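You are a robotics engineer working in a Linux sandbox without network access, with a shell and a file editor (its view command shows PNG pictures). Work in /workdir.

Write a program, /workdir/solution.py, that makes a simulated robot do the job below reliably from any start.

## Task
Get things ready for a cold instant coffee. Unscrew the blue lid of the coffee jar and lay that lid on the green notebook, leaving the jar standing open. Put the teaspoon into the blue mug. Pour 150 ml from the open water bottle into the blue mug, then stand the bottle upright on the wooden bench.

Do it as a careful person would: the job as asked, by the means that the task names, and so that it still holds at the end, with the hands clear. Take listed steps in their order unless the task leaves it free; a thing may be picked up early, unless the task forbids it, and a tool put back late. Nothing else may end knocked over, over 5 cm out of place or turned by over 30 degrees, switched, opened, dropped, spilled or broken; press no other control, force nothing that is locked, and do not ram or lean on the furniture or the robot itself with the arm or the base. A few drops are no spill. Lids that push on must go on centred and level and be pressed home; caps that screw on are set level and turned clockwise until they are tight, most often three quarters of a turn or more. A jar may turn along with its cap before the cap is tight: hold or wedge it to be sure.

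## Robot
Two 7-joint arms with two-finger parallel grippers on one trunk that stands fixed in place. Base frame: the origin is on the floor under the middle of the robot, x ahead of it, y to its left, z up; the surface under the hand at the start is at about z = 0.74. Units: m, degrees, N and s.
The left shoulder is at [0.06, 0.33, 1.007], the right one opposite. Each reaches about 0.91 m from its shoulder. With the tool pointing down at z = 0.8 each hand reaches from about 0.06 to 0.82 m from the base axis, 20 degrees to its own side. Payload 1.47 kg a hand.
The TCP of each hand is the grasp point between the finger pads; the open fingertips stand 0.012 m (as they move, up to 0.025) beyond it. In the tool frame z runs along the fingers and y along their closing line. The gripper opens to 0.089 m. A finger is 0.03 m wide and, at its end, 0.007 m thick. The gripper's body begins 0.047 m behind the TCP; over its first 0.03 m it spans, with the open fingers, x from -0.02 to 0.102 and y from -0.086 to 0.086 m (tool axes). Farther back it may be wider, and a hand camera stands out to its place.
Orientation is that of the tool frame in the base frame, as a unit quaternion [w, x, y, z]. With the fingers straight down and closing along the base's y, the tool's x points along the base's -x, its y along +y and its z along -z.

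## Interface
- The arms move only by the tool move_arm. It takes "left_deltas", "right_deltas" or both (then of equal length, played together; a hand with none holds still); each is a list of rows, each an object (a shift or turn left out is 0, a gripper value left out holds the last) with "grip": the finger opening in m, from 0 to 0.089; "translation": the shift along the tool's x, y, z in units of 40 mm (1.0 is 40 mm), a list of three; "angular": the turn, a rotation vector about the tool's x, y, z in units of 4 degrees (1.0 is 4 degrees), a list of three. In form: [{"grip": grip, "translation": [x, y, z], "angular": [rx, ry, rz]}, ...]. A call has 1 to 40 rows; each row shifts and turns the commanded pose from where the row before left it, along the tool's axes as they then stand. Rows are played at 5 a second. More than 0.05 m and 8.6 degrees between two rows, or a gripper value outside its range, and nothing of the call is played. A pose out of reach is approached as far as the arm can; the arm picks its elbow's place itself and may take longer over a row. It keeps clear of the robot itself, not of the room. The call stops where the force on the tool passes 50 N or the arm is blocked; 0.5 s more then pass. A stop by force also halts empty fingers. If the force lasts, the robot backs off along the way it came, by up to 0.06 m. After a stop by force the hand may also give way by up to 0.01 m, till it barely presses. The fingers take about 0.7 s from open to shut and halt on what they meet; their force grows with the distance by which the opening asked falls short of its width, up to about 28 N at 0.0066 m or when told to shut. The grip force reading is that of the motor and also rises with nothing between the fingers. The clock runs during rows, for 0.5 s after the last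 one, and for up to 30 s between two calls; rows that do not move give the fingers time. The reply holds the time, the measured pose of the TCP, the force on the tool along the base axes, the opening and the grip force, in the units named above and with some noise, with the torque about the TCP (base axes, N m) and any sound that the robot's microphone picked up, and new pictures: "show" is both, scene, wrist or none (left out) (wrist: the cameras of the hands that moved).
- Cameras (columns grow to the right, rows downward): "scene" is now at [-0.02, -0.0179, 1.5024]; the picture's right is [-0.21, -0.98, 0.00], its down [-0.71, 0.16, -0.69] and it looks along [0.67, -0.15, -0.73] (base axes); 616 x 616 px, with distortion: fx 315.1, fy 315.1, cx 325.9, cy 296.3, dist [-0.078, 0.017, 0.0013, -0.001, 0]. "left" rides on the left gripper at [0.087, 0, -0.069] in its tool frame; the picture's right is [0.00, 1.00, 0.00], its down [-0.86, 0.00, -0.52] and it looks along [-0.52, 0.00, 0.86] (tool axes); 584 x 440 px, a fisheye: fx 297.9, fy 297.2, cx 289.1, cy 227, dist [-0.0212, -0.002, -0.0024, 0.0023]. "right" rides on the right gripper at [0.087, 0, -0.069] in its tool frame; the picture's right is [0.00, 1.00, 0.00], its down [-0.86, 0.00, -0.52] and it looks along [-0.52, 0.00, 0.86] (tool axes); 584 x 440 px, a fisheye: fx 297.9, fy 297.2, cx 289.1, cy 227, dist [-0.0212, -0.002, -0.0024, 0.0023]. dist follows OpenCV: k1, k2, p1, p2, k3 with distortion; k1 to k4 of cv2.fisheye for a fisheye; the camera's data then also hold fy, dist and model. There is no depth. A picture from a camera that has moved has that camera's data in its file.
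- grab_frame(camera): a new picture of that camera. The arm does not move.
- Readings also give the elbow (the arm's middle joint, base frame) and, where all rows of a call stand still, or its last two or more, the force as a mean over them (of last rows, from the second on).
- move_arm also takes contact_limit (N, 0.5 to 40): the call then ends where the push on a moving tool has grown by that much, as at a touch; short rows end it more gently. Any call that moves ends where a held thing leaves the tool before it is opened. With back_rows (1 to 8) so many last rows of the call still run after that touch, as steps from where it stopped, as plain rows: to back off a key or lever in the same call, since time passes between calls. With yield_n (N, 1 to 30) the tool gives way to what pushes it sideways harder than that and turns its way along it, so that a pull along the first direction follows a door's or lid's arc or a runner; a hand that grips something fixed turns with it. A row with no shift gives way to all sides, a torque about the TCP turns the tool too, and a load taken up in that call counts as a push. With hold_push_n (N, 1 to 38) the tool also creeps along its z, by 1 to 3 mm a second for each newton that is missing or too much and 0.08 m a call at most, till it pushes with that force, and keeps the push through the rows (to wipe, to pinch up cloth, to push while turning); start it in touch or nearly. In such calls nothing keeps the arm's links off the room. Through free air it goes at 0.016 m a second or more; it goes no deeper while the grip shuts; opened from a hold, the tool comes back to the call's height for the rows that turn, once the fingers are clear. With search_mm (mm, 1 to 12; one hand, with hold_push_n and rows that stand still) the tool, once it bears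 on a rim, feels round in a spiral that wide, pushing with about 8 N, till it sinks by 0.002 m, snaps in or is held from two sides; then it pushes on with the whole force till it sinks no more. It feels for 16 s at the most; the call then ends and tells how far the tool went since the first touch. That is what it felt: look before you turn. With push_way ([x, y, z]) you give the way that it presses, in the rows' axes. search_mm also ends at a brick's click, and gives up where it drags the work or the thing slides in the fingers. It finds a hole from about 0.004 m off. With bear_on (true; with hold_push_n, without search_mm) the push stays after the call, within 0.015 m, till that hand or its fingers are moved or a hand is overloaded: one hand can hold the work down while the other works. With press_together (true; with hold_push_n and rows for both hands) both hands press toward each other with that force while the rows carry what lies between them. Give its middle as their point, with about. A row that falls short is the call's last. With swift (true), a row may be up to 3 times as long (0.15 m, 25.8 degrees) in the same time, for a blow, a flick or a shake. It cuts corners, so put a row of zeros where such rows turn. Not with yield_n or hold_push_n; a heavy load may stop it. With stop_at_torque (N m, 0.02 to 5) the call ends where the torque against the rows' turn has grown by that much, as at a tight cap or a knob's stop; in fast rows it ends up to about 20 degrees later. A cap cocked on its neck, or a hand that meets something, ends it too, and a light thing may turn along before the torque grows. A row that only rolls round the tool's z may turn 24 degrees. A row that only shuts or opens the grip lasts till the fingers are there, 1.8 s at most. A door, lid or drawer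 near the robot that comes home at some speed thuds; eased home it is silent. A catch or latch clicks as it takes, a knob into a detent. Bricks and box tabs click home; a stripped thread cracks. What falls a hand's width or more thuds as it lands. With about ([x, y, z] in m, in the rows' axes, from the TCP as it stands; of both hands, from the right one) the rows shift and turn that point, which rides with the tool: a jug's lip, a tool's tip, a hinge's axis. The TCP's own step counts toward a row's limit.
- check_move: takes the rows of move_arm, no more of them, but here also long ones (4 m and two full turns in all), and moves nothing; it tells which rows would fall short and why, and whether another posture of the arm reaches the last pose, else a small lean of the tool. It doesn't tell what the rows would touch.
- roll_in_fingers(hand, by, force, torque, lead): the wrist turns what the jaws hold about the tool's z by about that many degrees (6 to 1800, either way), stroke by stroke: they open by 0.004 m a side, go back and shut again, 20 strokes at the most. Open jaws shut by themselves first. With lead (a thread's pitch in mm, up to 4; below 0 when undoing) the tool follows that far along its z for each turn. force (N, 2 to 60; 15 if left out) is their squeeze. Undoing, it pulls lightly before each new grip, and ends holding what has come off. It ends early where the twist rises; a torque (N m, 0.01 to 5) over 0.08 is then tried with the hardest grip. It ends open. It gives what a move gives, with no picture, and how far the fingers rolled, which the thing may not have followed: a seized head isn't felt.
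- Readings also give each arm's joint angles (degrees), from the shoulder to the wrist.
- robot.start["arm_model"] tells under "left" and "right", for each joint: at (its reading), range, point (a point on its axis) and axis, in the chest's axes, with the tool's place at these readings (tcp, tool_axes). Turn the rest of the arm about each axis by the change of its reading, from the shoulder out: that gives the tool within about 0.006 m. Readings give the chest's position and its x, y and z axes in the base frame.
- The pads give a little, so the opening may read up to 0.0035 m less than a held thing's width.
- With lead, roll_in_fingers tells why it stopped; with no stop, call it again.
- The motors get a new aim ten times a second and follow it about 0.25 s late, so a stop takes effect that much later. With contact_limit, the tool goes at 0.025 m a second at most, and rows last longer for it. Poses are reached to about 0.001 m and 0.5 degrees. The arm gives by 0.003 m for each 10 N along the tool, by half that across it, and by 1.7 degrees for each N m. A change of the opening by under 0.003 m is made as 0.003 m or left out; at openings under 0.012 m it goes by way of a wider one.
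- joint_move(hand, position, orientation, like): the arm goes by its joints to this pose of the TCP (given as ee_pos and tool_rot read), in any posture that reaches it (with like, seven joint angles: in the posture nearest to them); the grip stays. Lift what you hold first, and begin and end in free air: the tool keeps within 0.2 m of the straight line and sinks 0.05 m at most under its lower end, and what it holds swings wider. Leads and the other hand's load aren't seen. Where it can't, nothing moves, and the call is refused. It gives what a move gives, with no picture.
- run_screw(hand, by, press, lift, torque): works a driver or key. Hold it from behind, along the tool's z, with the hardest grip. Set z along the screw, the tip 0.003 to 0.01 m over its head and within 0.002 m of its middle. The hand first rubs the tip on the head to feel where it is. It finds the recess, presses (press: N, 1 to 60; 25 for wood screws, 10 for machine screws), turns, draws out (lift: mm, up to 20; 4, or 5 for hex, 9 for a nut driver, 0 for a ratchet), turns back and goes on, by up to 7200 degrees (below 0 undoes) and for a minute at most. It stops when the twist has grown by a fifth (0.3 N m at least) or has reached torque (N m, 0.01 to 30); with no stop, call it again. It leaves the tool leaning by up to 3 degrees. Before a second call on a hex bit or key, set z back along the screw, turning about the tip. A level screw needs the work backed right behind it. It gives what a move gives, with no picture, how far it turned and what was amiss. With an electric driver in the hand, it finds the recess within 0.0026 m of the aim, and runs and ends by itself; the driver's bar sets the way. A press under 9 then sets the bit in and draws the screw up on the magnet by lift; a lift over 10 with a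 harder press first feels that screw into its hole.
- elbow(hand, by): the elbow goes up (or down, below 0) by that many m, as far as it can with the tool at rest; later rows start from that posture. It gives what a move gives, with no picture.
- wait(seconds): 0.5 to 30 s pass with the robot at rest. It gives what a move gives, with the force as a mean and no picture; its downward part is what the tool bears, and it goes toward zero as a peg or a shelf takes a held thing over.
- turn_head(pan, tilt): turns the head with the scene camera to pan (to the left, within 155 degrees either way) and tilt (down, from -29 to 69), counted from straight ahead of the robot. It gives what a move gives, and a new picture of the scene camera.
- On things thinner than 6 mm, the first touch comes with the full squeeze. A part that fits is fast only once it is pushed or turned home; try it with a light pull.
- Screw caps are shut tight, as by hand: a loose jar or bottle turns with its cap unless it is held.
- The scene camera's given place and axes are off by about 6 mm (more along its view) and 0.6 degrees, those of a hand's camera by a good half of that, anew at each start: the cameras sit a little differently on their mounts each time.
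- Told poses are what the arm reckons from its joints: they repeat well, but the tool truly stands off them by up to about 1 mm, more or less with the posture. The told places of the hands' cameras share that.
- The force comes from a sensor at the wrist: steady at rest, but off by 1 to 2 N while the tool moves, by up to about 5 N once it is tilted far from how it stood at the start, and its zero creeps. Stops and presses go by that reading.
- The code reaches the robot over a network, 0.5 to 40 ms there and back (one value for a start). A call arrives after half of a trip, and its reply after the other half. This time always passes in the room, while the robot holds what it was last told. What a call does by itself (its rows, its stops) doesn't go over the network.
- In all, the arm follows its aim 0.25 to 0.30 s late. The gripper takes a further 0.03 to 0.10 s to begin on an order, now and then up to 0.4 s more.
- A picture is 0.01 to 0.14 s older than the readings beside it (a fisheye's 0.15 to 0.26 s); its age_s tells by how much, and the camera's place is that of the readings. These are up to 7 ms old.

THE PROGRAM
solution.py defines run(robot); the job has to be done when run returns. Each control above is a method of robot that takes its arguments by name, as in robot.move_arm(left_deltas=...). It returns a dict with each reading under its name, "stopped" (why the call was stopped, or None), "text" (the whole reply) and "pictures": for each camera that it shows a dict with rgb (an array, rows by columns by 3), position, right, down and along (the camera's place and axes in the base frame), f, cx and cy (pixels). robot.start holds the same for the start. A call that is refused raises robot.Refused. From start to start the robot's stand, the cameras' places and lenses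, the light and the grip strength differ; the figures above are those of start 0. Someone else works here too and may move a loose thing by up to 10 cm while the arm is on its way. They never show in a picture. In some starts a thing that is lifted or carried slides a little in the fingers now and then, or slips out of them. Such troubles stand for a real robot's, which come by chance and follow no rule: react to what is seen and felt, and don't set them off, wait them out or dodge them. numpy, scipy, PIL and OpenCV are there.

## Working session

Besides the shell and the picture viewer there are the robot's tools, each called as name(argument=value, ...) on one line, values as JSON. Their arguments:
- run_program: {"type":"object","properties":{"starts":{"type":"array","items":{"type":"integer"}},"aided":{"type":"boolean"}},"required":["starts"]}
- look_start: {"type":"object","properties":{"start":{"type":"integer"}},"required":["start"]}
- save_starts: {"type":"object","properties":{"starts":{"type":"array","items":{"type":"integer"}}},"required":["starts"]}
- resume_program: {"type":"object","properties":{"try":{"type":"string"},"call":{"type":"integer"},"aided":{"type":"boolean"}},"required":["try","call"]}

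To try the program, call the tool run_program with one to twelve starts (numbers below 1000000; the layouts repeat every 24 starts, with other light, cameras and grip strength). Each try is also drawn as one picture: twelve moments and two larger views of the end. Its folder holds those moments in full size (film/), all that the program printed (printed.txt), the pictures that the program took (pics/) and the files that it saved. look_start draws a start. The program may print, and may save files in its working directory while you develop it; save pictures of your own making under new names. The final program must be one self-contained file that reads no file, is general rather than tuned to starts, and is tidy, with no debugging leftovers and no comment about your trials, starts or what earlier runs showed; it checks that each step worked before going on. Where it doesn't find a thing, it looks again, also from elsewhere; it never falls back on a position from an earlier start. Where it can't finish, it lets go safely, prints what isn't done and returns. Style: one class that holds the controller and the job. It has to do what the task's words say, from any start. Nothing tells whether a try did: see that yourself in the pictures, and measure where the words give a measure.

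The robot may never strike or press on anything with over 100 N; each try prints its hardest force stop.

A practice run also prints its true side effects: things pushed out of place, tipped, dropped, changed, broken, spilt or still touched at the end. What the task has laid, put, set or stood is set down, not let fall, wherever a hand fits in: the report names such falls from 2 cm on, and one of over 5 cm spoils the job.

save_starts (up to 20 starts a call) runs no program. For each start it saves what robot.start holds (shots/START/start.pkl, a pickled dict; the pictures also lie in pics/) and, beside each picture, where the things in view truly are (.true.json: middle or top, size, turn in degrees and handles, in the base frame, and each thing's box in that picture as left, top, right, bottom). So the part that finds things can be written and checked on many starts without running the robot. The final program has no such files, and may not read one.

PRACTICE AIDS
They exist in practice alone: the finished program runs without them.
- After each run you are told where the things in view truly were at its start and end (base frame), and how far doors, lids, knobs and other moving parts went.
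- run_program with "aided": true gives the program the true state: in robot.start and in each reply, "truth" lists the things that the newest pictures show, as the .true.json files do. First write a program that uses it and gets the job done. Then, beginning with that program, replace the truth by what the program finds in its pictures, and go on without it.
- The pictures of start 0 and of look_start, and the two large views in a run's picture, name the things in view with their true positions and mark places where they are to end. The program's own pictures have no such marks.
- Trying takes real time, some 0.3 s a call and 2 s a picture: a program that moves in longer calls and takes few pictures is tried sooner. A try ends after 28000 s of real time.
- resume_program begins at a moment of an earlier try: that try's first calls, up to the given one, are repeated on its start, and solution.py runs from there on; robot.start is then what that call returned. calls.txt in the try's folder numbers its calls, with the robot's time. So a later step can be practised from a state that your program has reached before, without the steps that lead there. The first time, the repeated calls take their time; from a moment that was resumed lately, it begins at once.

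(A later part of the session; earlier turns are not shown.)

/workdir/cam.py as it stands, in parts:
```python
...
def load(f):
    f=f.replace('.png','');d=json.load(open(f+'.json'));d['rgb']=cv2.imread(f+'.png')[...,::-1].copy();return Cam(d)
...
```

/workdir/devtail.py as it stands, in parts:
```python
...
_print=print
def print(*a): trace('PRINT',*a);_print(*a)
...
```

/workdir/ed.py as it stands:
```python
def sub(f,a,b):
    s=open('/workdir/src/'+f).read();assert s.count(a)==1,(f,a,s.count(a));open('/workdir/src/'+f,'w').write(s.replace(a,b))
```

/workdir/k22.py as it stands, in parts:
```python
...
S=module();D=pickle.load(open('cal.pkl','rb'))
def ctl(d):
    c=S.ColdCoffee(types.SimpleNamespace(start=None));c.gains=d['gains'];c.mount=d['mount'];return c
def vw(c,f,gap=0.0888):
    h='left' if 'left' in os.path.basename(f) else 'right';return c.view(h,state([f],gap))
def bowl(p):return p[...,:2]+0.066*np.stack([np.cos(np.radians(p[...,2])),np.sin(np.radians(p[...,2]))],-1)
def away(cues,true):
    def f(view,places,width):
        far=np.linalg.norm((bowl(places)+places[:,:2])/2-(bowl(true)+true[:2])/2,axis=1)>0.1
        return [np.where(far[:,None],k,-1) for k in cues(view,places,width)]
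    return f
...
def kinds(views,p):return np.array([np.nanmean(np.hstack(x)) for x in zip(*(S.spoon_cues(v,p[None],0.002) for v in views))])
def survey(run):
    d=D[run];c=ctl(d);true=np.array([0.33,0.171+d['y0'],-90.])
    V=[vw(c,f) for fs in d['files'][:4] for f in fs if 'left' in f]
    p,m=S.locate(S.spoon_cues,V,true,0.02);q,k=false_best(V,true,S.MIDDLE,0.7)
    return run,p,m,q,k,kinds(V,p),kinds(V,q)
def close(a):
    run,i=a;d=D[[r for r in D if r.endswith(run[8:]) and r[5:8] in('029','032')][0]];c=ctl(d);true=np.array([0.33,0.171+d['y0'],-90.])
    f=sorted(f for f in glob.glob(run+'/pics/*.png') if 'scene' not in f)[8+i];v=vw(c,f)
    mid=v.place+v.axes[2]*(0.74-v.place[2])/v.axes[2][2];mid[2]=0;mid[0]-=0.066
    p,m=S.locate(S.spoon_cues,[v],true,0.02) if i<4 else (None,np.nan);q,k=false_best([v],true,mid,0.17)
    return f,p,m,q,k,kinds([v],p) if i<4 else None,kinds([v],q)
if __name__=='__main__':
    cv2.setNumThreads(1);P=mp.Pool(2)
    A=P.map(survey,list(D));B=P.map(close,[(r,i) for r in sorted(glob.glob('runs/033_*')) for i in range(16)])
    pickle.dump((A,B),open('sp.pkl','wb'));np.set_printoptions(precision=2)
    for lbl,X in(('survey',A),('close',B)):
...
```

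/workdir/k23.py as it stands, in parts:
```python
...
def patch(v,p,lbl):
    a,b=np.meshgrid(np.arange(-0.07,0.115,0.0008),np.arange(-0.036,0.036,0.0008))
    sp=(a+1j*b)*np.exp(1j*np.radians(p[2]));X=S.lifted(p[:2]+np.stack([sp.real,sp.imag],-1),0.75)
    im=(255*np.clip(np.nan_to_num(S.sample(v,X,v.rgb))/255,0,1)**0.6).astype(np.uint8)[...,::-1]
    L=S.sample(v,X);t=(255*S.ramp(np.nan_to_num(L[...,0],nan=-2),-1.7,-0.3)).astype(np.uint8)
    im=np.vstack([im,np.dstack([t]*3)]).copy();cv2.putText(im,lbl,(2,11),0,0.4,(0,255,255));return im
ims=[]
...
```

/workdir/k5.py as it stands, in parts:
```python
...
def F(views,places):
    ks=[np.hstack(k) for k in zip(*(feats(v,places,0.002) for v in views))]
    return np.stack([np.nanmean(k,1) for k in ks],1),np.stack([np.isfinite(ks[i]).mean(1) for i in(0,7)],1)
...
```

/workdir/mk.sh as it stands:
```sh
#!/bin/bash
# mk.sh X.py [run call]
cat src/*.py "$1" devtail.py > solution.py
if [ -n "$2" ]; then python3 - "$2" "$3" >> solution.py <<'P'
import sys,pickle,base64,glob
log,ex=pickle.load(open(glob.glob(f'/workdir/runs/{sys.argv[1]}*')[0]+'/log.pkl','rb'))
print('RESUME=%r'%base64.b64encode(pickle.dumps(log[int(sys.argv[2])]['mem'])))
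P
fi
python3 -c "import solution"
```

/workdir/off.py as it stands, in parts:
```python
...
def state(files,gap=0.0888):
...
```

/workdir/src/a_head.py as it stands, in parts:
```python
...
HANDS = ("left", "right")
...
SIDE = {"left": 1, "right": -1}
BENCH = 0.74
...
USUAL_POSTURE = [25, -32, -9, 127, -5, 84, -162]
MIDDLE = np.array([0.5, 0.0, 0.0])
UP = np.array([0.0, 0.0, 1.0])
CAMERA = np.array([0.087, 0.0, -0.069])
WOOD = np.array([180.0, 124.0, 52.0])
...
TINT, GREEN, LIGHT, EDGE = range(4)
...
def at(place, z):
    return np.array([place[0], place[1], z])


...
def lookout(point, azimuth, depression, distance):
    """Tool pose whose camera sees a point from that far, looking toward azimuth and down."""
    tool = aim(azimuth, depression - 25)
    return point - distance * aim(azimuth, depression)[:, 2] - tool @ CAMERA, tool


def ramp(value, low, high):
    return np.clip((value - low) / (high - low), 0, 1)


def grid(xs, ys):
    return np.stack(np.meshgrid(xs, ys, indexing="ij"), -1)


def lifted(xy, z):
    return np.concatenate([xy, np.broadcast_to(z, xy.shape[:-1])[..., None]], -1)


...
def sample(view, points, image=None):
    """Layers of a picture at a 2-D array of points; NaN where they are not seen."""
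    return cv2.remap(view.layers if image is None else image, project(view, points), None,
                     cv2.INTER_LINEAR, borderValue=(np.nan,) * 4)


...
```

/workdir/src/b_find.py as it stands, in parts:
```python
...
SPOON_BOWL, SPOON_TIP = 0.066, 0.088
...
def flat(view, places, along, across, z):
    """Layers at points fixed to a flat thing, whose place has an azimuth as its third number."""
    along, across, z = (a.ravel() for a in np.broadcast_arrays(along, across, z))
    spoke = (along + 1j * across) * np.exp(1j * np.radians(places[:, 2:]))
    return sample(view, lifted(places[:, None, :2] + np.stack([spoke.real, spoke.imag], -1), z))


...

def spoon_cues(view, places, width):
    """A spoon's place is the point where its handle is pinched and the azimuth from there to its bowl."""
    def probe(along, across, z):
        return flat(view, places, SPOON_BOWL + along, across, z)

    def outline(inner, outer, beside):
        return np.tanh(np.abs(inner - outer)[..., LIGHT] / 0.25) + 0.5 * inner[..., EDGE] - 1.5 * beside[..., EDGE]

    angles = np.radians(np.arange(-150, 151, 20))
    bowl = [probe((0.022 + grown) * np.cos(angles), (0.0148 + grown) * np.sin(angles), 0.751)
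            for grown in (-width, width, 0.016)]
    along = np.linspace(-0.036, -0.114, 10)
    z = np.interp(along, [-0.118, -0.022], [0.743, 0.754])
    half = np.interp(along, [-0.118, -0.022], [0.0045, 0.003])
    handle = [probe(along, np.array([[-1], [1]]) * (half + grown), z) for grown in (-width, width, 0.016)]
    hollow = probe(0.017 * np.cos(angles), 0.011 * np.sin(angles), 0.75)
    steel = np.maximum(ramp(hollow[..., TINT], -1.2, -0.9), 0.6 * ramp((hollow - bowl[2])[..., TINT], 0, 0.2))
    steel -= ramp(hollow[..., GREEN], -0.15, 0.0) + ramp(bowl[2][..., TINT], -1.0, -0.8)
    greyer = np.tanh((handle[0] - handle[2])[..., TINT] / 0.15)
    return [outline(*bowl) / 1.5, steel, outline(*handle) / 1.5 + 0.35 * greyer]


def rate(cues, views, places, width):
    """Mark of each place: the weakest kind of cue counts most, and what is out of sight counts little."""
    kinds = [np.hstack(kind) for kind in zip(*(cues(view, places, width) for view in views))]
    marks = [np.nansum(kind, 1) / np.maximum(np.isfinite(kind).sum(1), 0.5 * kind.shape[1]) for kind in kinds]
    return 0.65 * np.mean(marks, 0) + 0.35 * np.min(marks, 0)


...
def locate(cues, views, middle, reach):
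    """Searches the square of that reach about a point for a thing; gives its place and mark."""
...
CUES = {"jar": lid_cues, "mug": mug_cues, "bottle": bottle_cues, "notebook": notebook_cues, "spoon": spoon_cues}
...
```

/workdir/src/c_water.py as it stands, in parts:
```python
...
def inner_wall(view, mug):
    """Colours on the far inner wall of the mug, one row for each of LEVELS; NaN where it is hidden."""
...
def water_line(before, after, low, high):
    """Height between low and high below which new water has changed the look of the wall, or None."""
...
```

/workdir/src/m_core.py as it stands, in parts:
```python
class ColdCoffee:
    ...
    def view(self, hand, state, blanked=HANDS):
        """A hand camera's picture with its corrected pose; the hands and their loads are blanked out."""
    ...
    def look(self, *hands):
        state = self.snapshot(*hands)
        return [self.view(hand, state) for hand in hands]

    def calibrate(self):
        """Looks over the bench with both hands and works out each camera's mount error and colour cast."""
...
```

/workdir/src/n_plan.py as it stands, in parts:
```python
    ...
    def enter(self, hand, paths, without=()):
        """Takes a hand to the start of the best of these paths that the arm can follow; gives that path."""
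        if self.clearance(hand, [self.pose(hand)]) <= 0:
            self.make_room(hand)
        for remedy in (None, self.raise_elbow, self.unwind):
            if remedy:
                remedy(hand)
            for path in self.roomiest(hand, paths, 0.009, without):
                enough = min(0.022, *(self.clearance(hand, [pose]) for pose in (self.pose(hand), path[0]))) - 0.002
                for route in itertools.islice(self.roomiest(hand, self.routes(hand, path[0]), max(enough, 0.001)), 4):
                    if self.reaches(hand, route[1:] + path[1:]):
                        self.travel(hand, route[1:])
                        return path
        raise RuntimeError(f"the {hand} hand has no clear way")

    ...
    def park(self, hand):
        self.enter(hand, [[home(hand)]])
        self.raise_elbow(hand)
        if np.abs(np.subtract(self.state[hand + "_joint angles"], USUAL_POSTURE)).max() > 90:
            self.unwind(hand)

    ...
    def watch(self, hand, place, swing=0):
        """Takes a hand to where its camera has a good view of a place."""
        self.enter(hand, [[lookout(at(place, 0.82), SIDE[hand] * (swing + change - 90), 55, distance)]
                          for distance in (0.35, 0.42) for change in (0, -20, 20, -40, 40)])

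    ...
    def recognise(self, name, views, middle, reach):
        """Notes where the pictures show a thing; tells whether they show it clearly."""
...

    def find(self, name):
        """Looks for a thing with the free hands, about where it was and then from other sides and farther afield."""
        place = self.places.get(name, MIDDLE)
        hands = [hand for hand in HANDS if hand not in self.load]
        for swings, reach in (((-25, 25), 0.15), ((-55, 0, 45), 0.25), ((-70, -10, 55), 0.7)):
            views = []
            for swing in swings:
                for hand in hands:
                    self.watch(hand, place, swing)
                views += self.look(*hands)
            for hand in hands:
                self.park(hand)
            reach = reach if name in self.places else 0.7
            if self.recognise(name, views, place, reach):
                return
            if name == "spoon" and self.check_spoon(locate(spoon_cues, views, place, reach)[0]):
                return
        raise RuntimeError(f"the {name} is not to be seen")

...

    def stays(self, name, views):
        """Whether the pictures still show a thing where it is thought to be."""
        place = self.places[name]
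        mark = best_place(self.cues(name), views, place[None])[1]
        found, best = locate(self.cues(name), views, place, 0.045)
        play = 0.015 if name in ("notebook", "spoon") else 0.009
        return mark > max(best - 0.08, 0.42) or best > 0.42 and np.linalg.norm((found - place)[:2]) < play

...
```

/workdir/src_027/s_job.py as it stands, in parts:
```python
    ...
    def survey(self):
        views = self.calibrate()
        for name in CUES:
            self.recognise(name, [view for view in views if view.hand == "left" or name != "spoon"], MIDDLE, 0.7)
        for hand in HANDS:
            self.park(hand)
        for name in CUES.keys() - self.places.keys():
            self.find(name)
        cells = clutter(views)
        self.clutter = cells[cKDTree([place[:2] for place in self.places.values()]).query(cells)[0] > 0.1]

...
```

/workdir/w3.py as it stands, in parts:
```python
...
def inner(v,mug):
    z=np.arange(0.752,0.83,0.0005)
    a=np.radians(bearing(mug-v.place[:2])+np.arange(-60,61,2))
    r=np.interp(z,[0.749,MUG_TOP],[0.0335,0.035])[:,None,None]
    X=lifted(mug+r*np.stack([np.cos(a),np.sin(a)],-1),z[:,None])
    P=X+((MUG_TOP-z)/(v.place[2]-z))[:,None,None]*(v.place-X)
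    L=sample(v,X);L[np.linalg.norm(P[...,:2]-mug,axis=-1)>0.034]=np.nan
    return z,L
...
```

View /workdir/v/a.png

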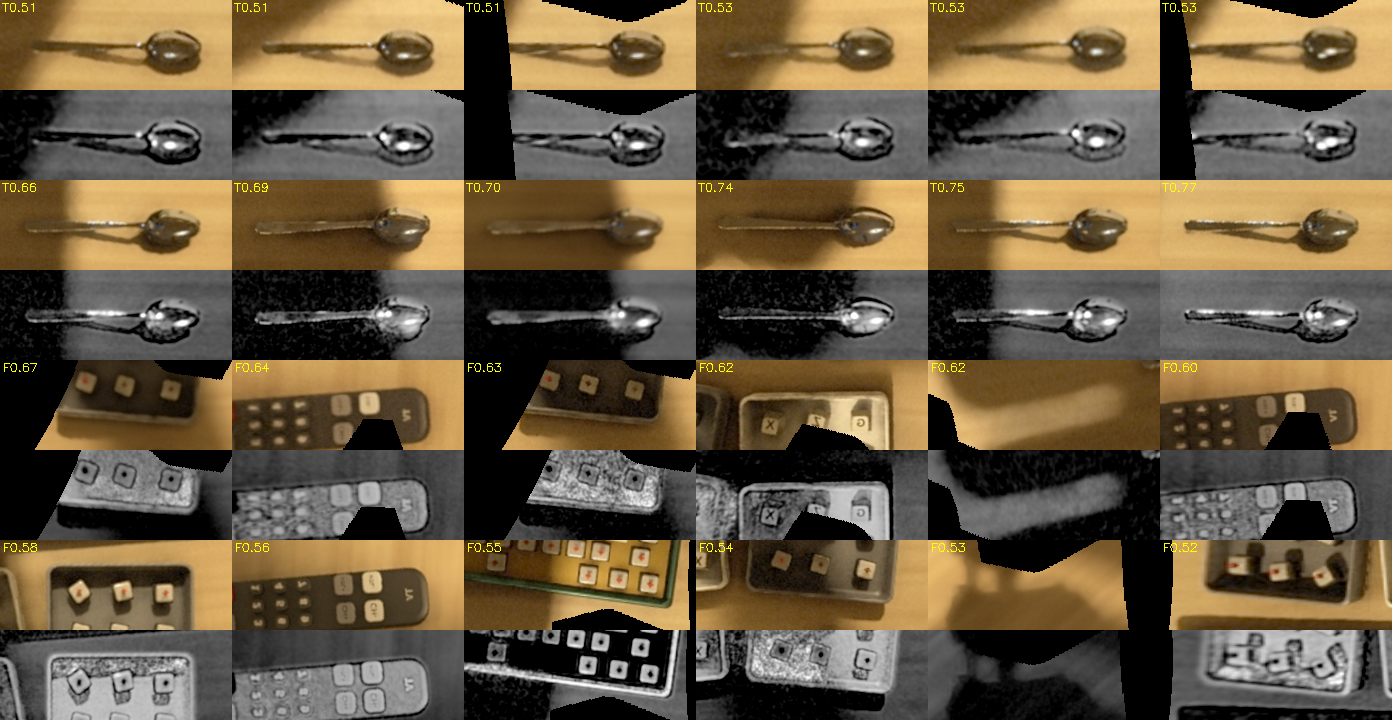

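```bash
cd /workdir; cat > k24.py <<'P'
from k22 import *
A,B=pickle.load(open('sp.pkl','rb'));np.set_printoptions(precision=2)
def cal(f):
    run=f.split('/pics')[0];return D[run] if run in D else D[[r for r in D if r.endswith(run[8:]) and r[5:8] in('029','032')][0]]
rows=[]
for x in A:
    d=D[x[0]];c=ctl(d)
    for fs in d['files'][:3]:
      for f in fs:
        v=vw(c,f);L=S.sample(v,S.lifted(S.grid(np.arange(0.25,0.43,0.003),np.arange(0.1,0.45,0.003)+d['y0'] if 'left' in f else np.arange(-0.45,-0.3,0.003)+d['y0']),0.74)).reshape(-1,4)
        L=L[np.isfinite(L).all(1)&(L[:,3]<0.2)]
        if len(L)>800 and np.ptp(np.percentile(L[:,2],[5,95]))>0.6:
            lo,hi=np.percentile(L[:,2],[8,92]);a=np.median(L[L[:,2]<lo+0.1],0);b=np.median(L[L[:,2]>hi-0.1],0)
            rows.append([a[2],a[0],a[1],b[2],b[0],b[1],(b[0]-a[0])/(b[2]-a[2]),(b[1]-a[1])/(b[2]-a[2])])
R=np.array(rows);print(len(R),'shadow L,T,G | lit L,T,G | slopes');print(np.percentile(R,[2,15,50,85,98],axis=0))
for k in(0.2,0.3,0.4):print(k,np.percentile(R[:,1]-k*(R[:,0]-4.7),[2,15,50,85,98]),np.percentile(R[:,4]-k*(R[:,3]-4.7),[2,15,50,85,98]))
def patch(v,p,lbl):
    a,b=np.meshgrid(np.arange(-0.07,0.115,0.0008),np.arange(-0.036,0.036,0.0008))
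    sp=(a+1j*b)*np.exp(1j*np.radians(p[2]));X=S.lifted(p[:2]+np.stack([sp.real,sp.imag],-1),0.75)
    L=S.sample(v,X);t=(255*S.ramp(np.nan_to_num(L[...,0]-0.3*(L[...,2]-4.7),nan=-2),-1.7,-0.3)).astype(np.uint8)
    im=np.dstack([t]*3).copy();cv2.putText(im,lbl,(2,11),0,0.4,(0,255,255));return im
ims=[]
for x in sorted(A,key=lambda x:x[2])[:2]:
    d=D[x[0]];c=ctl(d)
    ims+=[patch(vw(c,[f for f in fs if 'left' in f][0]),x[1],'T%.2f'%x[2]) for fs in d['files'][1:4]]
for x in sorted([x for x in B if x[1] is not None],key=lambda x:x[2])[:12:2]:ims.append(patch(vw(ctl(cal(x[0])),x[0]),x[1],'T%.2f'%x[2]))
for x in sorted(B,key=lambda x:-x[4])[:24:2]:ims.append(patch(vw(ctl(cal(x[0])),x[0]),x[3],'F%.2f'%x[4]))
cv2.imwrite('v/a.png',np.vstack([np.hstack(ims[i:i+6]) for i in range(0,24,6)]))
P
python3 k24.py
```

```text
274 shadow L,T,G | lit L,T,G | slopes
[[ 3.3  -1.8  -0.55  4.52 -1.32 -0.42  0.25  0.07]
 [ 3.36 -1.74 -0.53  4.6  -1.29 -0.41  0.3   0.1 ]
 [ 3.48 -1.66 -0.51  4.83 -1.19 -0.35  0.37  0.12]
 [ 4.09 -1.49 -0.47  4.91 -1.12 -0.33  0.41  0.14]
 [ 4.33 -1.39 -0.44  4.98 -1.08 -0.32  0.53  0.21]]
0.2 [-1.53 -1.48 -1.41 -1.34 -1.29] [-1.29 -1.27 -1.22 -1.16 -1.13]
0.3 [-1.4  -1.35 -1.3  -1.25 -1.21] [-1.29 -1.27 -1.23 -1.18 -1.15]
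0.4 [-1.29 -1.25 -1.19 -1.14 -1.1 ] [-1.29 -1.26 -1.24 -1.19 -1.17]
```

View /workdir/v/a.png

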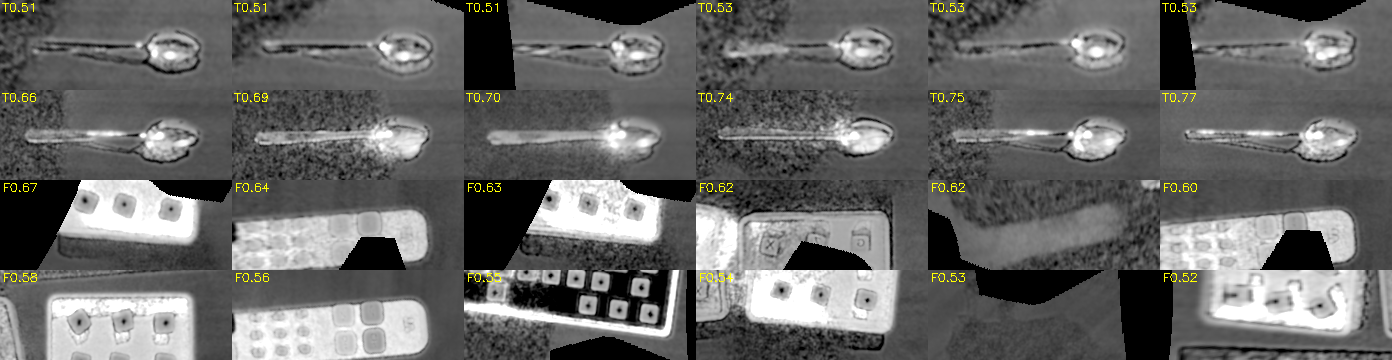

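```bash
cd /workdir; cp -r src src_029; python3 - <<'P'
from ed import sub
sub('b_find.py','''def spoon_cues(view, places, width):''','''def greyness(layers):
    """How much greyer a spot is than the bench's wood, which is the browner the deeper a shadow it lies in."""
    return layers[..., TINT] - 0.36 * layers[..., LIGHT] + 2.92


def spoon_cues(view, places, width):''')
sub('b_find.py','''        return np.tanh(np.abs(inner - outer)[..., LIGHT] / 0.25) + 0.5 * inner[..., EDGE] - 1.5 * beside[..., EDGE]
''','''        crowded = np.maximum(beside[..., EDGE], ramp(np.abs(greyness(beside)), 0.2, 0.35))
        return (np.tanh(np.abs(inner - outer)[..., LIGHT] / 0.25) + 0.5 * inner[..., EDGE]) / 1.5 - crowded
''')
sub('b_find.py','''    steel = np.maximum(ramp(hollow[..., TINT], -1.2, -0.9), 0.6 * ramp((hollow - bowl[2])[..., TINT], 0, 0.2))
    steel -= ramp(hollow[..., GREEN], -0.15, 0.0) + ramp(bowl[2][..., TINT], -1.0, -0.8)
    greyer = np.tanh((handle[0] - handle[2])[..., TINT] / 0.15)
    return [outline(*bowl) / 1.5, steel, outline(*handle) / 1.5 + 0.35 * greyer]
''','''    steel = ramp(greyness(hollow), 0.1, 0.3) - ramp(hollow[..., GREEN], -0.15, 0.0)
    greyer = np.tanh((greyness(handle[0]) - greyness(handle[2])) / 0.15)
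    return [outline(*bowl), steel - ramp(greyness(bowl[2]), 0.2, 0.35), outline(*handle) + 0.25 * greyer]
''')
t=open('k22.py').read()
t=t.replace("if __name__","""def appr(run):
    d=D[run];c=ctl(d);true=np.array([0.33,0.169+d['y0'],-90.]);out=[]
    for f in [f for fs in d['files'][4:] for f in fs if 'left' in f]:
        p=json.load(open(f[:-3]+'json'))['position']
        if p[2]<1.01 and abs(p[0]-0.33)<0.015 and abs(p[1]-d['y0']-0.16)<0.015:
            v=vw(c,f,0.034);q,m=S.locate(S.spoon_cues,[v],true,0.012);out.append(m)
            if len(out)==4:break
    return out+[np.nan]*(4-len(out))
if __name__""").replace("    pickle.dump((A,B)","    C=np.array(P.map(appr,list(D)));print('approach',np.round(np.sort(C,0)[[0,1,2,6,9,12,25]].T,2))\n    pickle.dump((A,B)")
open('k22.py','w').write(t)
P
OMP_NUM_THREADS=1 python3 k22.py
```

```text
approach [[0.7  0.74 0.77 0.85 0.88 0.88 0.93]
 [0.72 0.76 0.81 0.87 0.88 0.9  0.94]
 [0.18 0.22 0.22 0.81 0.84 0.87 0.94]
 [0.16 0.17 0.23 0.66 0.7  0.73 0.8 ]]
survey true [0.75 0.75 0.76 0.77 0.86 0.95] false [0.51 0.48 0.48 0.47 0.44]
  mean [332.73  -0.61 -87.37] sd [1.64 1.46 1.39] max [3.87 3.26 6.56]
  T 026_start41 [  0.33   0.27 -85.89] 0.75 [0.89 0.77 0.68]
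  T 026_start44 [  0.33   0.22 -87.33] 0.75 [0.93 0.68 0.76]
  T 024_start17 [  0.33   0.27 -86.22] 0.76 [0.92 0.75 0.69]
  F 027_start51 [ 0.58  0.32 96.98] 0.51 [0.45 0.6  0.55]
  F 027_start49 [  0.58   0.27 -90.9 ] 0.48 [0.41 0.49 0.65]
  F 026_start23 [   0.57    0.14 -182.99] 0.48 [0.47 0.51 0.47]
  F 029_start64 [   0.57    0.14 -181.42] 0.48 [0.53 0.45 0.48]
close true [0.72 0.74 0.75 0.77 0.82 0.97] false [0.69 0.62 0.62 0.59 0.49]
  mean [331.69   1.93 -87.67] sd [2.29 2.7  1.82] max [4.61 4.55 2.76]
  T 033_start120028/pics/021_left.png [  0.33   0.27 -89.2 ] 0.72 [0.72 0.98 0.61]
  T 033_start120028/pics/028_left.png [  0.33   0.27 -86.28] 0.74 [0.73 0.98 0.65]
  T 033_start120028/pics/024_left.png [  0.34   0.28 -90.43] 0.75 [0.72 0.94 0.69]
  F 033_start60/pics/035_left.png [  0.49   0.16 -78.16] 0.69 [0.78 0.73 0.64]
  F 033_start120028/pics/070_left.png [ 0.68  0.4  86.62] 0.62 [0.6  0.86 0.54]
  F 033_start62/pics/053_left.png [  0.35   0.38 -78.96] 0.62 [0.6  0.59 0.71]
  F 033_start60/pics/095_right.png [ 0.69 -0.24 95.96] 0.6 [0.61 0.56 0.67]
```

```bash
cd /workdir; python3 - <<'P'
from ed import sub
sub('b_find.py','''np.tanh((greyness(handle[0]) - greyness(handle[2])) / 0.15)''','''np.tanh((handle[0] - handle[2])[..., TINT] / 0.15)''')
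sub('b_find.py','0.25 * greyer','0.35 * greyer')
t=open('k23.py').read()
t=t[:t.index('ims=[]')].replace("im=np.vstack([im,np.dstack([t]*3)]).copy()","im=im.copy()")+"""ims=[]
for x in sorted(B,key=lambda x:-x[4])[:18]:ims.append(patch(vw(ctl(cal(x[0])),x[0]),x[3],'F%.2f'%x[4]))
cv2.imwrite('v/a.png',np.vstack([np.hstack(ims[i:i+6]) for i in range(0,18,6)]))
"""
open('k25.py','w').write(t)
P
OMP_NUM_THREADS=1 python3 k22.py | grep -v '  T'; python3 k25.py
```

```text
approach [[0.74 0.76 0.78 0.81 0.83 0.84 0.86]
 [0.74 0.78 0.79 0.84 0.86 0.87 0.9 ]
 [0.16 0.19 0.21 0.74 0.83 0.86 0.89]
 [0.12 0.15 0.23 0.6  0.65 0.66 0.73]]
survey true [0.63 0.65 0.66 0.67 0.74 0.83] false [0.5  0.5  0.5  0.48 0.45]
  mean [332.16  -1.45 -88.59] sd [2.79 1.41 2.92] max [5.67 2.69 5.74]
  F 027_start51 [ 0.58  0.32 96.65] 0.5 [0.45 0.6  0.53]
  F 029_start70 [  0.58   0.22 -90.96] 0.5 [0.48 0.42 0.72]
  F 027_start49 [  0.58   0.27 -90.78] 0.5 [0.41 0.49 0.73]
  F 026_start22 [  0.59   0.22 -92.34] 0.49 [0.45 0.46 0.62]
close true [0.73 0.76 0.77 0.79 0.83 0.94] false [0.66 0.62 0.62 0.58 0.47]
  mean [330.5    0.61 -87.73] sd [1.82 3.33 2.04] max [5.52 5.72 3.  ]
  F 033_start60/pics/035_left.png [  0.49   0.16 -78.22] 0.66 [0.78 0.73 0.6 ]
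  F 033_start120028/pics/070_left.png [ 0.68  0.4  86.62] 0.62 [0.6  0.86 0.54]
  F 033_start62/pics/053_left.png [  0.35   0.38 -79.96] 0.62 [0.6  0.6  0.69]
  F 033_start63/pics/103_right.png [   0.83   -0.06 -178.77] 0.61 [0.53 1.   0.49]
```

View /workdir/v/a.png

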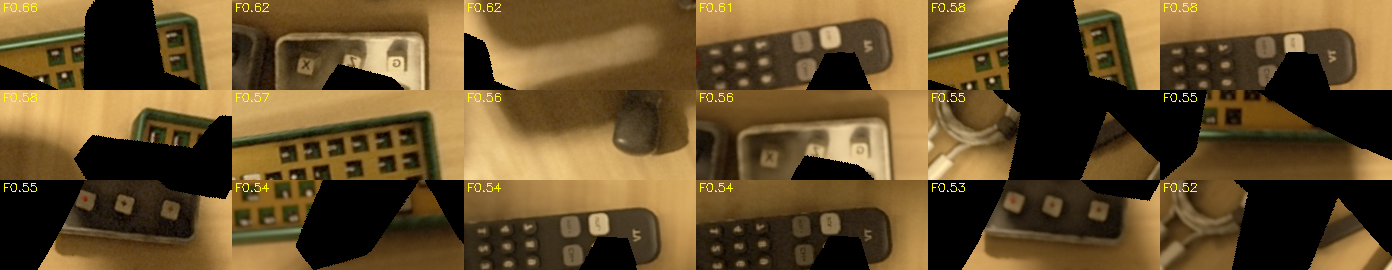

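```bash
cd /workdir; python3 - <<'P'
from ed import sub
t=open('src/b_find.py').read()
a=t.index('def spoon_cues');b=t.index('def rate(')
t=t[:a]+'''def spoon_cues(view, places, width):
    """A spoon's place is the point where its handle is pinched and the azimuth from there to its bowl."""
    def probe(along, across, z):
        return flat(view, places, SPOON_BOWL + along, across, z)

    def outline(inner, outer, beside):
        """The probes run out along one side and back along the other; both sides have bare wood beside them."""
        crowded = np.maximum(beside[..., EDGE], ramp(np.abs(greyness(beside)), 0.2, 0.35))
        edge = np.tanh(np.abs(inner - outer)[..., LIGHT] / 0.25) + 0.5 * inner[..., EDGE]
        return edge / 1.5 - np.maximum(crowded, crowded[:, ::-1])

    angles = np.radians(np.arange(-150, 151, 20))
    bowl = [probe((0.022 + grown) * np.cos(angles), (0.0148 + grown) * np.sin(angles), 0.751)
            for grown in (-width, width, 0.016)]
    along, side = -0.036 - 0.078 * np.abs(np.linspace(-1, 1, 20)), np.repeat([-1, 1], 10)
    z = np.interp(along, [-0.118, -0.022], [0.743, 0.754])
    half = np.interp(along, [-0.118, -0.022], [0.0045, 0.003])
    handle = [probe(along, side * (half + grown), z) for grown in (-width, width, 0.016)]
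    hollow = probe(0.017 * np.cos(angles), 0.011 * np.sin(angles), 0.75)
    steel = ramp(greyness(hollow), 0.1, 0.3) * (0.6 + 0.4 * ramp((hollow - bowl[2])[..., TINT], -0.1, 0.1))
    steel -= ramp(hollow[..., GREEN], -0.15, 0.0) + ramp(greyness(bowl[2]), 0.2, 0.35)
    greyer = np.tanh((handle[0] - handle[2])[..., TINT] / 0.15)
    return [outline(*bowl), steel, outline(*handle) + 0.35 * greyer]


'''+t[b:]
open('src/b_find.py','w').write(t)
P
OMP_NUM_THREADS=1 python3 k22.py
```

```text
approach [[0.51 0.62 0.64 0.71 0.72 0.74 0.78]
 [0.58 0.59 0.6  0.69 0.71 0.73 0.77]
 [0.04 0.16 0.18 0.38 0.49 0.52 0.59]
 [0.11 0.12 0.19 0.47 0.48 0.48 0.54]]
survey true [0.47 0.47 0.49 0.53 0.68 0.8 ] false [0.26 0.26 0.25 0.24 0.2 ]
  mean [332.48  -1.73 -89.38] sd [2.96 1.56 3.26] max [5.39 4.18 5.31]
  T 026_start17 [  0.34   0.27 -93.86] 0.47 [0.76 0.74 0.26]
  T 024_start17 [  0.34   0.27 -93.73] 0.47 [0.78 0.8  0.23]
  T 026_start41 [  0.34   0.27 -93.59] 0.49 [0.77 0.78 0.27]
  F 029_start64 [  0.74   0.43 -91.51] 0.26 [0.19 0.55 0.35]
  F 029_start70 [  0.58   0.22 -90.16] 0.26 [0.24 0.27 0.3 ]
  F 024_start16 [  0.75   0.43 -90.9 ] 0.25 [0.2  0.51 0.23]
  F 026_start22 [  0.59   0.22 -91.43] 0.25 [0.24 0.3  0.24]
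close true [0.66 0.67 0.71 0.71 0.76 0.9 ] false [0.53 0.43 0.43 0.42 0.3 ]
  mean [330.54  -0.19 -88.23] sd [1.55 2.44 1.77] max [3.26 4.97 3.04]
  T 033_start120028/pics/024_left.png [  0.33   0.27 -90.3 ] 0.66 [0.55 0.97 0.63]
  T 033_start120028/pics/032_left.png [  0.33   0.27 -86.42] 0.67 [0.58 0.87 0.7 ]
  T 033_start62/pics/024_left.png [  0.33   0.22 -89.93] 0.71 [0.71 0.7  0.72]
  F 033_start62/pics/053_left.png [  0.35   0.38 -79.94] 0.53 [0.43 0.65 0.68]
  F 033_start120028/pics/054_left.png [  0.73   0.5  -79.42] 0.43 [0.38 0.6  0.41]
  F 033_start62/pics/073_left.png [  0.77   0.32 117.13] 0.43 [0.58 0.65 0.29]
  F 033_start60/pics/098_right.png [  0.7   -0.14 -30.44] 0.42 [0.52 0.81 0.23]
```

```bash
cd /workdir; python3 - <<'P'
from ed import sub
sub('b_find.py','''        crowded = np.maximum(beside[..., EDGE], ramp(np.abs(greyness(beside)), 0.2, 0.35))
        edge = np.tanh(np.abs(inner - outer)[..., LIGHT] / 0.25) + 0.5 * inner[..., EDGE]
        return edge / 1.5 - np.maximum(crowded, crowded[:, ::-1])
''','''        foreign = ramp(np.abs(greyness(beside)), 0.2, 0.35)
        edge = np.tanh(np.abs(inner - outer)[..., LIGHT] / 0.25) + 0.5 * inner[..., EDGE]
        return edge / 1.5 - np.max([beside[..., EDGE], foreign, foreign[:, ::-1]], 0)
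''')
P
OMP_NUM_THREADS=1 python3 k22.py | grep -v '  T'
```

```text
approach [[0.65 0.67 0.69 0.75 0.76 0.77 0.81]
 [0.55 0.57 0.63 0.74 0.76 0.76 0.8 ]
 [0.15 0.19 0.19 0.45 0.58 0.6  0.65]
 [0.12 0.15 0.24 0.48 0.5  0.53 0.58]]
survey true [0.58 0.59 0.6  0.63 0.72 0.81] false [0.39 0.38 0.37 0.37 0.33]
  mean [331.09  -1.97 -89.6 ] sd [2.9  1.17 2.49] max [6.49 4.41 5.14]
  F 026_start22 [  0.59   0.22 -92.5 ] 0.39 [0.43 0.36 0.41]
  F 029_start70 [  0.58   0.22 -91.9 ] 0.38 [0.42 0.35 0.43]
  F 024_start16 [  0.75   0.43 -91.42] 0.37 [0.41 0.53 0.39]
  F 032_start960011 [  0.59   0.22 -91.5 ] 0.37 [0.38 0.34 0.42]
close true [0.7  0.75 0.77 0.78 0.79 0.91] false [0.61 0.47 0.47 0.46 0.35]
  mean [329.99  -0.98 -88.5 ] sd [0.86 1.94 1.86] max [1.71 4.03 4.48]
  F 033_start62/pics/053_left.png [  0.35   0.38 -80.52] 0.61 [0.58 0.6  0.69]
  F 033_start62/pics/073_left.png [  0.76   0.32 117.11] 0.47 [0.65 0.7  0.32]
  F 033_start63/pics/070_left.png [  0.76   0.37 105.15] 0.47 [0.56 0.55 0.4 ]
  F 033_start120028/pics/054_left.png [  0.73   0.5  -79.53] 0.46 [0.39 0.6  0.52]
```

```bash
cd /workdir; python3 - <<'P'
from ed import sub
sub('b_find.py','''np.max([beside[..., EDGE], foreign, foreign[:, ::-1]], 0)''','''np.maximum(beside[..., EDGE], np.fmax(foreign, foreign[:, ::-1]))''')
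t=open('k22.py').read()
t=t.replace("        return [np.where(far[:,None],k,-1) for k in cues(view,places,width)]","        K=cues(view,places,width)\n        if WHOLE[0] and len(places)<17000 and np.ptp(places[:,2])>0:far&=np.isfinite(np.hstack(K)).all(1)\n        return [np.where(far[:,None],k,-1) for k in K]").replace("def ctl(d)","WHOLE=[False]\ndef ctl(d)").replace("    run,i=a;","    WHOLE[0]=True;run,i=a;").replace("def survey(run):\n","def survey(run):\n    WHOLE[0]=False\n")
open('k22.py','w').write(t)

t=open('src/n_plan.py').read()
a=t.index('    def find(self, name)');b=t.index('    def stays(')
t=t[:a]+'''    def find(self, name, guess=MIDDLE):
        """Looks for a thing with the free hands: about where it was, from other sides, and all over the bench."""
        place = self.places.get(name, guess)
        hands = [hand for hand in HANDS if hand not in self.load]
        for spot, swings, reach in ((place, (-25, 25), 0.15), (place, (-55, 0, 45), 0.25),
                                    *((half, (-40, 30), 0.4) for half in BENCH_HALVES)):
            views = []
            for swing in swings:
                for hand in hands:
                    self.watch(hand, spot, swing)
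                views += self.look(*hands)
            for hand in hands:
                self.park(hand)
            if self.recognise(name, views, spot, reach):
                return
            if name == "spoon" and self.check_spoon(locate(spoon_cues, views, spot, reach)[0]):
                return
        raise RuntimeError(f"the {name} is not to be seen")

    def check_spoon(self, place):
        """Takes a close look from two sides at what may be the spoon; in a shadow it is faint from afar."""
        hand, views = "left" if place[1] > -0.05 else "right", []
        for azimuths in ((-80, -60, -100), (-130, -150, -110)):
            self.enter(hand, [[lookout(at(place, BENCH), SIDE[hand] * azimuth, 72, distance)]
                              for distance in (0.25, 0.32) for azimuth in azimuths])
            views += self.look(hand)
            place = locate(spoon_cues, views, place, 0.1)[0]
        self.park(hand)
        return self.recognise("spoon", views, place, 0.02)

'''+t[b:]
open('src/n_plan.py','w').write(t)
sub('n_plan.py','raise RuntimeError(f"the {hand} hand has no clear way")','raise RuntimeError(f"the {hand} hand has no clear way", *(self.places.keys() & without))')
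sub('a_head.py','MIDDLE = np.array([0.5, 0.0, 0.0])\n','MIDDLE = np.array([0.5, 0.0, 0.0])\nBENCH_HALVES = np.array([[0.42, 0.18, 0.0], [0.42, -0.18, 0.0]])\n')
sub('s_job.py','''        views = self.calibrate()
        for name in CUES:
            self.recognise(name, [view for view in views if view.hand == "left" or name != "spoon"], MIDDLE, 0.7)
        for hand in HANDS:
            self.park(hand)
        for name in CUES.keys() - self.places.keys():
            self.find(name)
''','''        views, guesses = self.calibrate(), {}
        for name, cues in CUES.items():
            chosen = [view for view in views if view.hand == "left" or name != "spoon"]
            if not self.recognise(name, chosen, MIDDLE, 0.7):
                guesses[name] = locate(cues, chosen, MIDDLE, 0.7)[0]
        for hand in HANDS:
            self.park(hand)
        for name, guess in guesses.items():
            self.find(name, guess)
''')
P
OMP_NUM_THREADS=1 python3 k22.py | grep -v '  T'
```

```text
approach [[0.7  0.71 0.72 0.78 0.8  0.82 0.85]
 [0.73 0.77 0.78 0.82 0.84 0.84 0.89]
 [0.14 0.19 0.19 0.75 0.79 0.83 0.88]
 [0.11 0.12 0.24 0.59 0.62 0.64 0.7 ]]
survey true [0.59 0.59 0.59 0.62 0.71 0.81] false [0.38 0.38 0.36 0.36 0.32]
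  mean [331.16  -2.02 -89.61] sd [2.85 1.12 2.51] max [6.4  3.54 5.13]
  F 029_start70 [  0.58   0.22 -91.9 ] 0.38 [0.42 0.35 0.43]
  F 026_start22 [  0.59   0.22 -92.44] 0.38 [0.41 0.35 0.41]
  F 032_start960011 [  0.59   0.22 -91.44] 0.36 [0.37 0.33 0.42]
  F 026_start42 [  0.76   0.32 113.01] 0.36 [0.37 0.59 0.27]
close true [0.7  0.75 0.77 0.78 0.79 0.91] false [0.48 0.47 0.47 0.44 0.32]
  mean [329.99  -0.98 -88.5 ] sd [0.86 1.94 1.86] max [1.71 4.03 4.48]
  F 033_start62/pics/053_left.png [  0.35   0.37 -78.25] 0.48 [0.43 0.51 0.57]
  F 033_start62/pics/073_left.png [  0.76   0.32 117.11] 0.47 [0.65 0.7  0.32]
  F 033_start63/pics/070_left.png [  0.76   0.37 105.15] 0.47 [0.56 0.55 0.4 ]
  F 033_start60/pics/049_left.png [ 0.42  0.45 22.23] 0.45 [0.24 0.88 0.59]
```

```bash
cd /workdir; cat > k26.py <<'P'
from k22 import *
O=types.ModuleType('o');exec(''.join(open(f).read() for f in sorted(glob.glob('src_029/*.py'))),O.__dict__)
def ep(run):
    d=D[run];c=ctl(d);txt=open(run+'/printed.txt').read();out=[]
    if 'the spoon' not in txt:return out
    G=[]
    for fs in d['files'][4:]:
        M=[json.load(open(f[:-3]+'json')) for f in fs]
        ok=len(fs)==2 and all(m['position'][2]>1.09 and abs(m['along'][0]-0.52)+abs(m['along'][1])>0.05 for m in M)
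        if ok:G.append(fs)
        elif G:
            V=[c.view(h,state(fs,0.06)) for fs in G for h in S.HANDS];mid=np.array([0.33,0.17+d['y0'],-90.]);G=[]
            r=[]
            for M_ in(O,S):
                a=[M_.locate(M_.spoon_cues,W,mid,0.18) for W in(V,V[0::2])];r.append('%s %.2f/%.2f'%(np.round(a[0][0],3),a[0][1],a[1][1]))
            out.append('%s %d  old %s  new %s'%(run[5:],len(V),*r))
    return out
if __name__=='__main__':
    np.set_printoptions(precision=3)
    for o in mp.Pool(2).map(ep,list(D),1):
        for l in o:print(l)
P
OMP_NUM_THREADS=1 python3 k26.py
```

```text
024_start10 4  old [  0.256   0.218 -93.098] 0.56/0.57  new [  0.256   0.218 -93.057] 0.59/0.61
024_start10 4  old [   0.381    0.264 -165.545] 0.47/0.56  new [   0.38     0.261 -167.466] 0.43/0.48
024_start15 52  old [  0.338   0.327 -90.16 ] 0.51/0.53  new [  0.338   0.327 -89.85 ] 0.53/0.55
026_start19 4  old [  0.331   0.221 -89.729] 0.54/0.50  new [  0.332   0.221 -89.767] 0.59/0.56
026_start19 4  old [   0.341    0.24  -107.931] 0.54/0.51  new [   0.341    0.242 -109.173] 0.60/0.57
026_start19 4  old [   0.356    0.263 -121.81 ] 0.52/0.47  new [   0.356    0.262 -122.446] 0.59/0.59
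026_start43 4  old [  0.511   0.03  103.277] 0.25/0.42  new [  0.332   0.22  -91.364] 0.21/0.37
026_start43 4  old [  0.282   0.218 -90.801] 0.55/0.59  new [  0.281   0.22  -91.369] 0.62/0.67
026_start43 4  old [   0.318    0.281 -126.435] 0.54/0.50  new [   0.318    0.281 -126.725] 0.55/0.48
027_start42 4  old [   0.421    0.282 -154.3  ] 0.60/0.63  new [   0.419    0.281 -154.112] 0.58/0.53
029_start60 4  old [   0.42     0.24  -126.335] 0.48/0.44  new [   0.42     0.239 -125.149] 0.60/0.53
029_start61 4  old [  0.355   0.332 -86.141] 0.45/0.41  new [  0.355   0.333 -85.662] 0.50/0.47
029_start63 4  old [  0.26    0.304 -88.456] 0.42/0.47  new [  0.259   0.304 -87.406] 0.47/0.51
029_start65 4  old [ 0.246  0.216 33.905] 0.48/0.54  new [ 0.246  0.217 34.328] 0.49/0.58
029_start69 4  old [   0.368    0.266 -123.323] 0.58/0.52  new [   0.368    0.266 -123.346] 0.62/0.56
029_start69 4  old [   0.304    0.328 -137.308] 0.45/0.38  new [   0.304    0.328 -137.253] 0.49/0.37
029_start69 4  old [   0.319    0.344 -133.801] 0.60/0.49  new [   0.319    0.345 -133.535] 0.66/0.57
032_start120028 4  old [ 0.444  0.096 -6.783] 0.26/0.43  new [  0.472   0.255 -74.781] 0.16/0.23
032_start2400 4  old [  0.332   0.176 -94.711] 0.56/0.54  new [  0.332   0.176 -94.671] 0.69/0.73
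032_start2400 4  old [   0.389    0.233 -137.807] 0.49/0.43  new [   0.388    0.233 -137.087] 0.52/0.42
032_start840034 4  old [  0.279   0.289 -94.254] 0.52/0.59  new [  0.28    0.289 -94.22 ] 0.62/0.69
032_start960011 4  old [  0.268   0.176 -94.158] 0.58/0.59  new [  0.268   0.175 -94.293] 0.63/0.64
```

```bash
cd /workdir; cat > k27.py <<'P'
from k22 import *
def seq(run):
    d=D[run];c=ctl(d);F=[f for fs in d['files'] for f in fs if 'left' in f];F=[f for f in F for m in [json.load(open(f[:-3]+'json'))] if abs(m['position'][2]-1.048)<0.004 and m['along'][0]>0.1]
    if len(F)<5:return ''
    mug=np.array([0.35,-0.2+d['y0']]);W=[S.inner_wall(vw(c,f,0.02),mug) for f in F[3:]];o=[]
    for w in W[1:]:
        l=S.water_line(W[0],w,0.75,0.80);o.append('?' if l is None else '%.0f'%((l-0.75)*3630))
    return run[5:]+' '+' '.join(o)+' ('+open(run+'/printed.txt').read().split()[-2]+')'
if __name__=='__main__':print(' | '.join(mp.Pool(2).map(seq,[r for r in D if r[5:8] in('029','032')],1)))
P
OMP_NUM_THREADS=1 python3 k27.py
cat > x10.py <<'P'

class Dev(ColdCoffee):
    def go(s):
        s.survey();_print('survey',s.places.pop("spoon"))
        s.find("spoon",np.array([0.826,-0.09,163.]));_print('again',s.places["spoon"])
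        s.places.pop("mug");s.find("mug",np.array([0.6,0.4]));_print('mug',s.places["mug"])
P
./mk.sh x10.py && echo ok
```

```text
029_start60 ? 88 132 152 (152) | 029_start61 ? 66 130 147 (146) | 029_start62 ? 65 136 145 155 (155) | 029_start63 36 97 141 145 154 (154) | 029_start64 81 123 143 143 147 (147) | 029_start65 36 102 131 148 (148) | 029_start66 ? 36 120 147 (147) | 029_start67 ? 64 126 154 (153) | 029_start68 58 104 140 143 146 145 148 (148) | 029_start69 65 112 139 154 (154) | 029_start70 67 117 132 147 (147) | 029_start71 62 115 142 152 (151) |  | 032_start2400 ? 75 129 150 (149) | 032_start240005 ? 56 121 148 (148) | 032_start31417 ? 55 118 145 149 (149) | 032_start360030 49 116 138 154 (153) | 032_start480007 ? 54 122 145 146 151 (151) | 032_start48122 ? 41 122 149 (150) | 032_start600032 71 112 146 156 (155) | 032_start720009 ? 81 147 (147) | 032_start840034 58 106 141 144 145 160 (160) | 032_start960011 ? 71 125 150 (150) | 032_start96003 71 122 147 (147)
ok
```

run_program(starts=[120028], aided=true)

```text
start 120028: the program ran to its end; ended at 85 s after 141 calls; force stops 0; side effects: none; picture: runs/034_start120028/film.png
truly, at the start (base frame, m): coffee jar middle [0.34, 0.07, 0.821], turned -90.0 degrees; teaspoon middle [0.33, 0.25, 0.747], turned -90.0 degrees; mug middle [0.35, -0.118, 0.787], turned -90.0 degrees; water bottle middle [0.54, 0.05, 0.846], turned -90.0 degrees; work bench top [0.735, 0.27, 0.74], turned -90.0 degrees; lid middle [0.34, 0.07, 0.893], turned -90.0 degrees; notebook middle [0.58, -0.13, 0.747], turned -90.0 degrees; half-built keyboard middle [0.525, 0.34, 0.75], turned -87.0 degrees
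truly, at the end (base frame, m): coffee jar middle [0.34, 0.07, 0.821], turned -90.0 degrees; teaspoon middle [0.33, 0.25, 0.747], turned -90.0 degrees; mug middle [0.35, -0.118, 0.787], turned -90.0 degrees; water bottle middle [0.54, 0.05, 0.846], turned -90.0 degrees; work bench top [0.735, 0.27, 0.74], turned -90.0 degrees; lid middle [0.34, 0.07, 0.893], turned -90.0 degrees; half-built keyboard middle [0.525, 0.34, 0.75], turned -87.0 degrees; letter keycap middle [0.521, 0.411, 0.768], turned -90.0 degrees; letter keycap middle [0.52, 0.43, 0.768], turned -90.0 degrees; letter keycap middle [0.54, 0.417, 0.768], turned -90.0 degrees; letter keycap middle [0.519, 0.449, 0.768], turned -90.0 degrees; letter keycap middle [0.539, 0.436, 0.768], turned -90.0 degrees; letter keycap middle [0.538, 0.455, 0.768], turned -90.0 degrees; notebook middle [0.58, -0.13, 0.747], turned -90.0 degrees; red key switch middle [0.642, 0.285, 0.749], turned -96.0 degrees; red key switch middle [0.638, 0.319, 0.749], turned -118.0 degrees
truly, parts that move: right key socket slides from 0 (shut) to 0 (open) mm: -0 at the start, -0 to -0 on the way, -0 at the end; down key socket slides from 0 (shut) to 0 (open) mm: -0 at the start, -0 to -0 on the way, -0 at the end; left key socket slides from 0 (shut) to 0 (open) mm: -0 at the start, -0 to -0 on the way, -0 at the end; ctrl key socket slides from 0 (shut) to 0 (open) mm: -0 at the start, -0 to -0 on the way, -0 at the end; end key socket slides from 0 (shut) to 0 (open) mm: -0 at the start, -0 to -0 on the way, -0 at the end; up key socket slides from 0 (shut) to 0 (open) mm: -0 at the start, -0 to -0 on the way, -0 at the end; fn key socket slides from 0 (shut) to 0 (open) mm: -0 at the start, -0 to -0 on the way, -0 at the end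; slash key socket slides from 0 (shut) to 0 (open) mm: -0 at the start, -0 to -0 on the way, -0 at the end
survey [  0.3359   0.2702 -94.2936]
^^^^^^^^^^^^^^^^^^^^^^^^^^^^^^^^^^^^^^^^^^^^^^^^^^^^^^^^^^^^^^^^^^
                      for distance in (0.25, 0.32) for azimuth in azimuths])
                      ^^^^^^^^^^^^^^^^^^^^^^^^^^^^^^^^^^^^^^^^^^^^^^^^^^^^^^
  File "solution.py", line 691, in enter
    raise RuntimeError(f"the {hand} hand has no clear way", *(self.places.keys() & without))
RuntimeError: the left hand has no clear way
```

```bash
cd /workdir; cp solution_029.py solution.py; grep -E 'locate (spoon|mug)|check_spoon|STOP|Error|unwind|make_room' runs/034_*/trace.txt | sed 's/  */ /g' | cut -c1-90
```

```text
6 locate mug 8 0.700 [ 0.3498 -0.1014] 0.686 [-150. -101.]
6 locate spoon 4 0.700 [ 0.3359 0.2702 -94.2936] 0.620 [-164. 270.]
60 locate spoon 4 0.150 [0.7079 0.0007 5.725 ] 0.292 [-118. 91.]
60 locate spoon 2 0.150 [0.7118 0.0028 5.109 ] 0.308 [-114. 93.]
60 locate spoon 2 0.150 [ 0.7071 -0.0004 5.7355] 0.326 [-119. 90.]
60 locate spoon 4 0.150 [0.7079 0.0007 5.725 ] 0.292 [-118. 91.]
64 locate spoon 1 0.100 [ 0.8163 0.0755 -132.9414] 0.414 [108. 75.]
117 unwind left [26.1, -32.0, -9.6, 127.2, -5.3, 84.1, -161.5]
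 if name == "spoon" and self.check_spoon(locate(spoon_cues, views, spot, reach)[0]):
 File "solution.py", line 775, in check_spoon
 raise RuntimeError(f"the {hand} hand has no clear way", *(self.places.keys() & without))
RuntimeError: the left hand has no clear way
```

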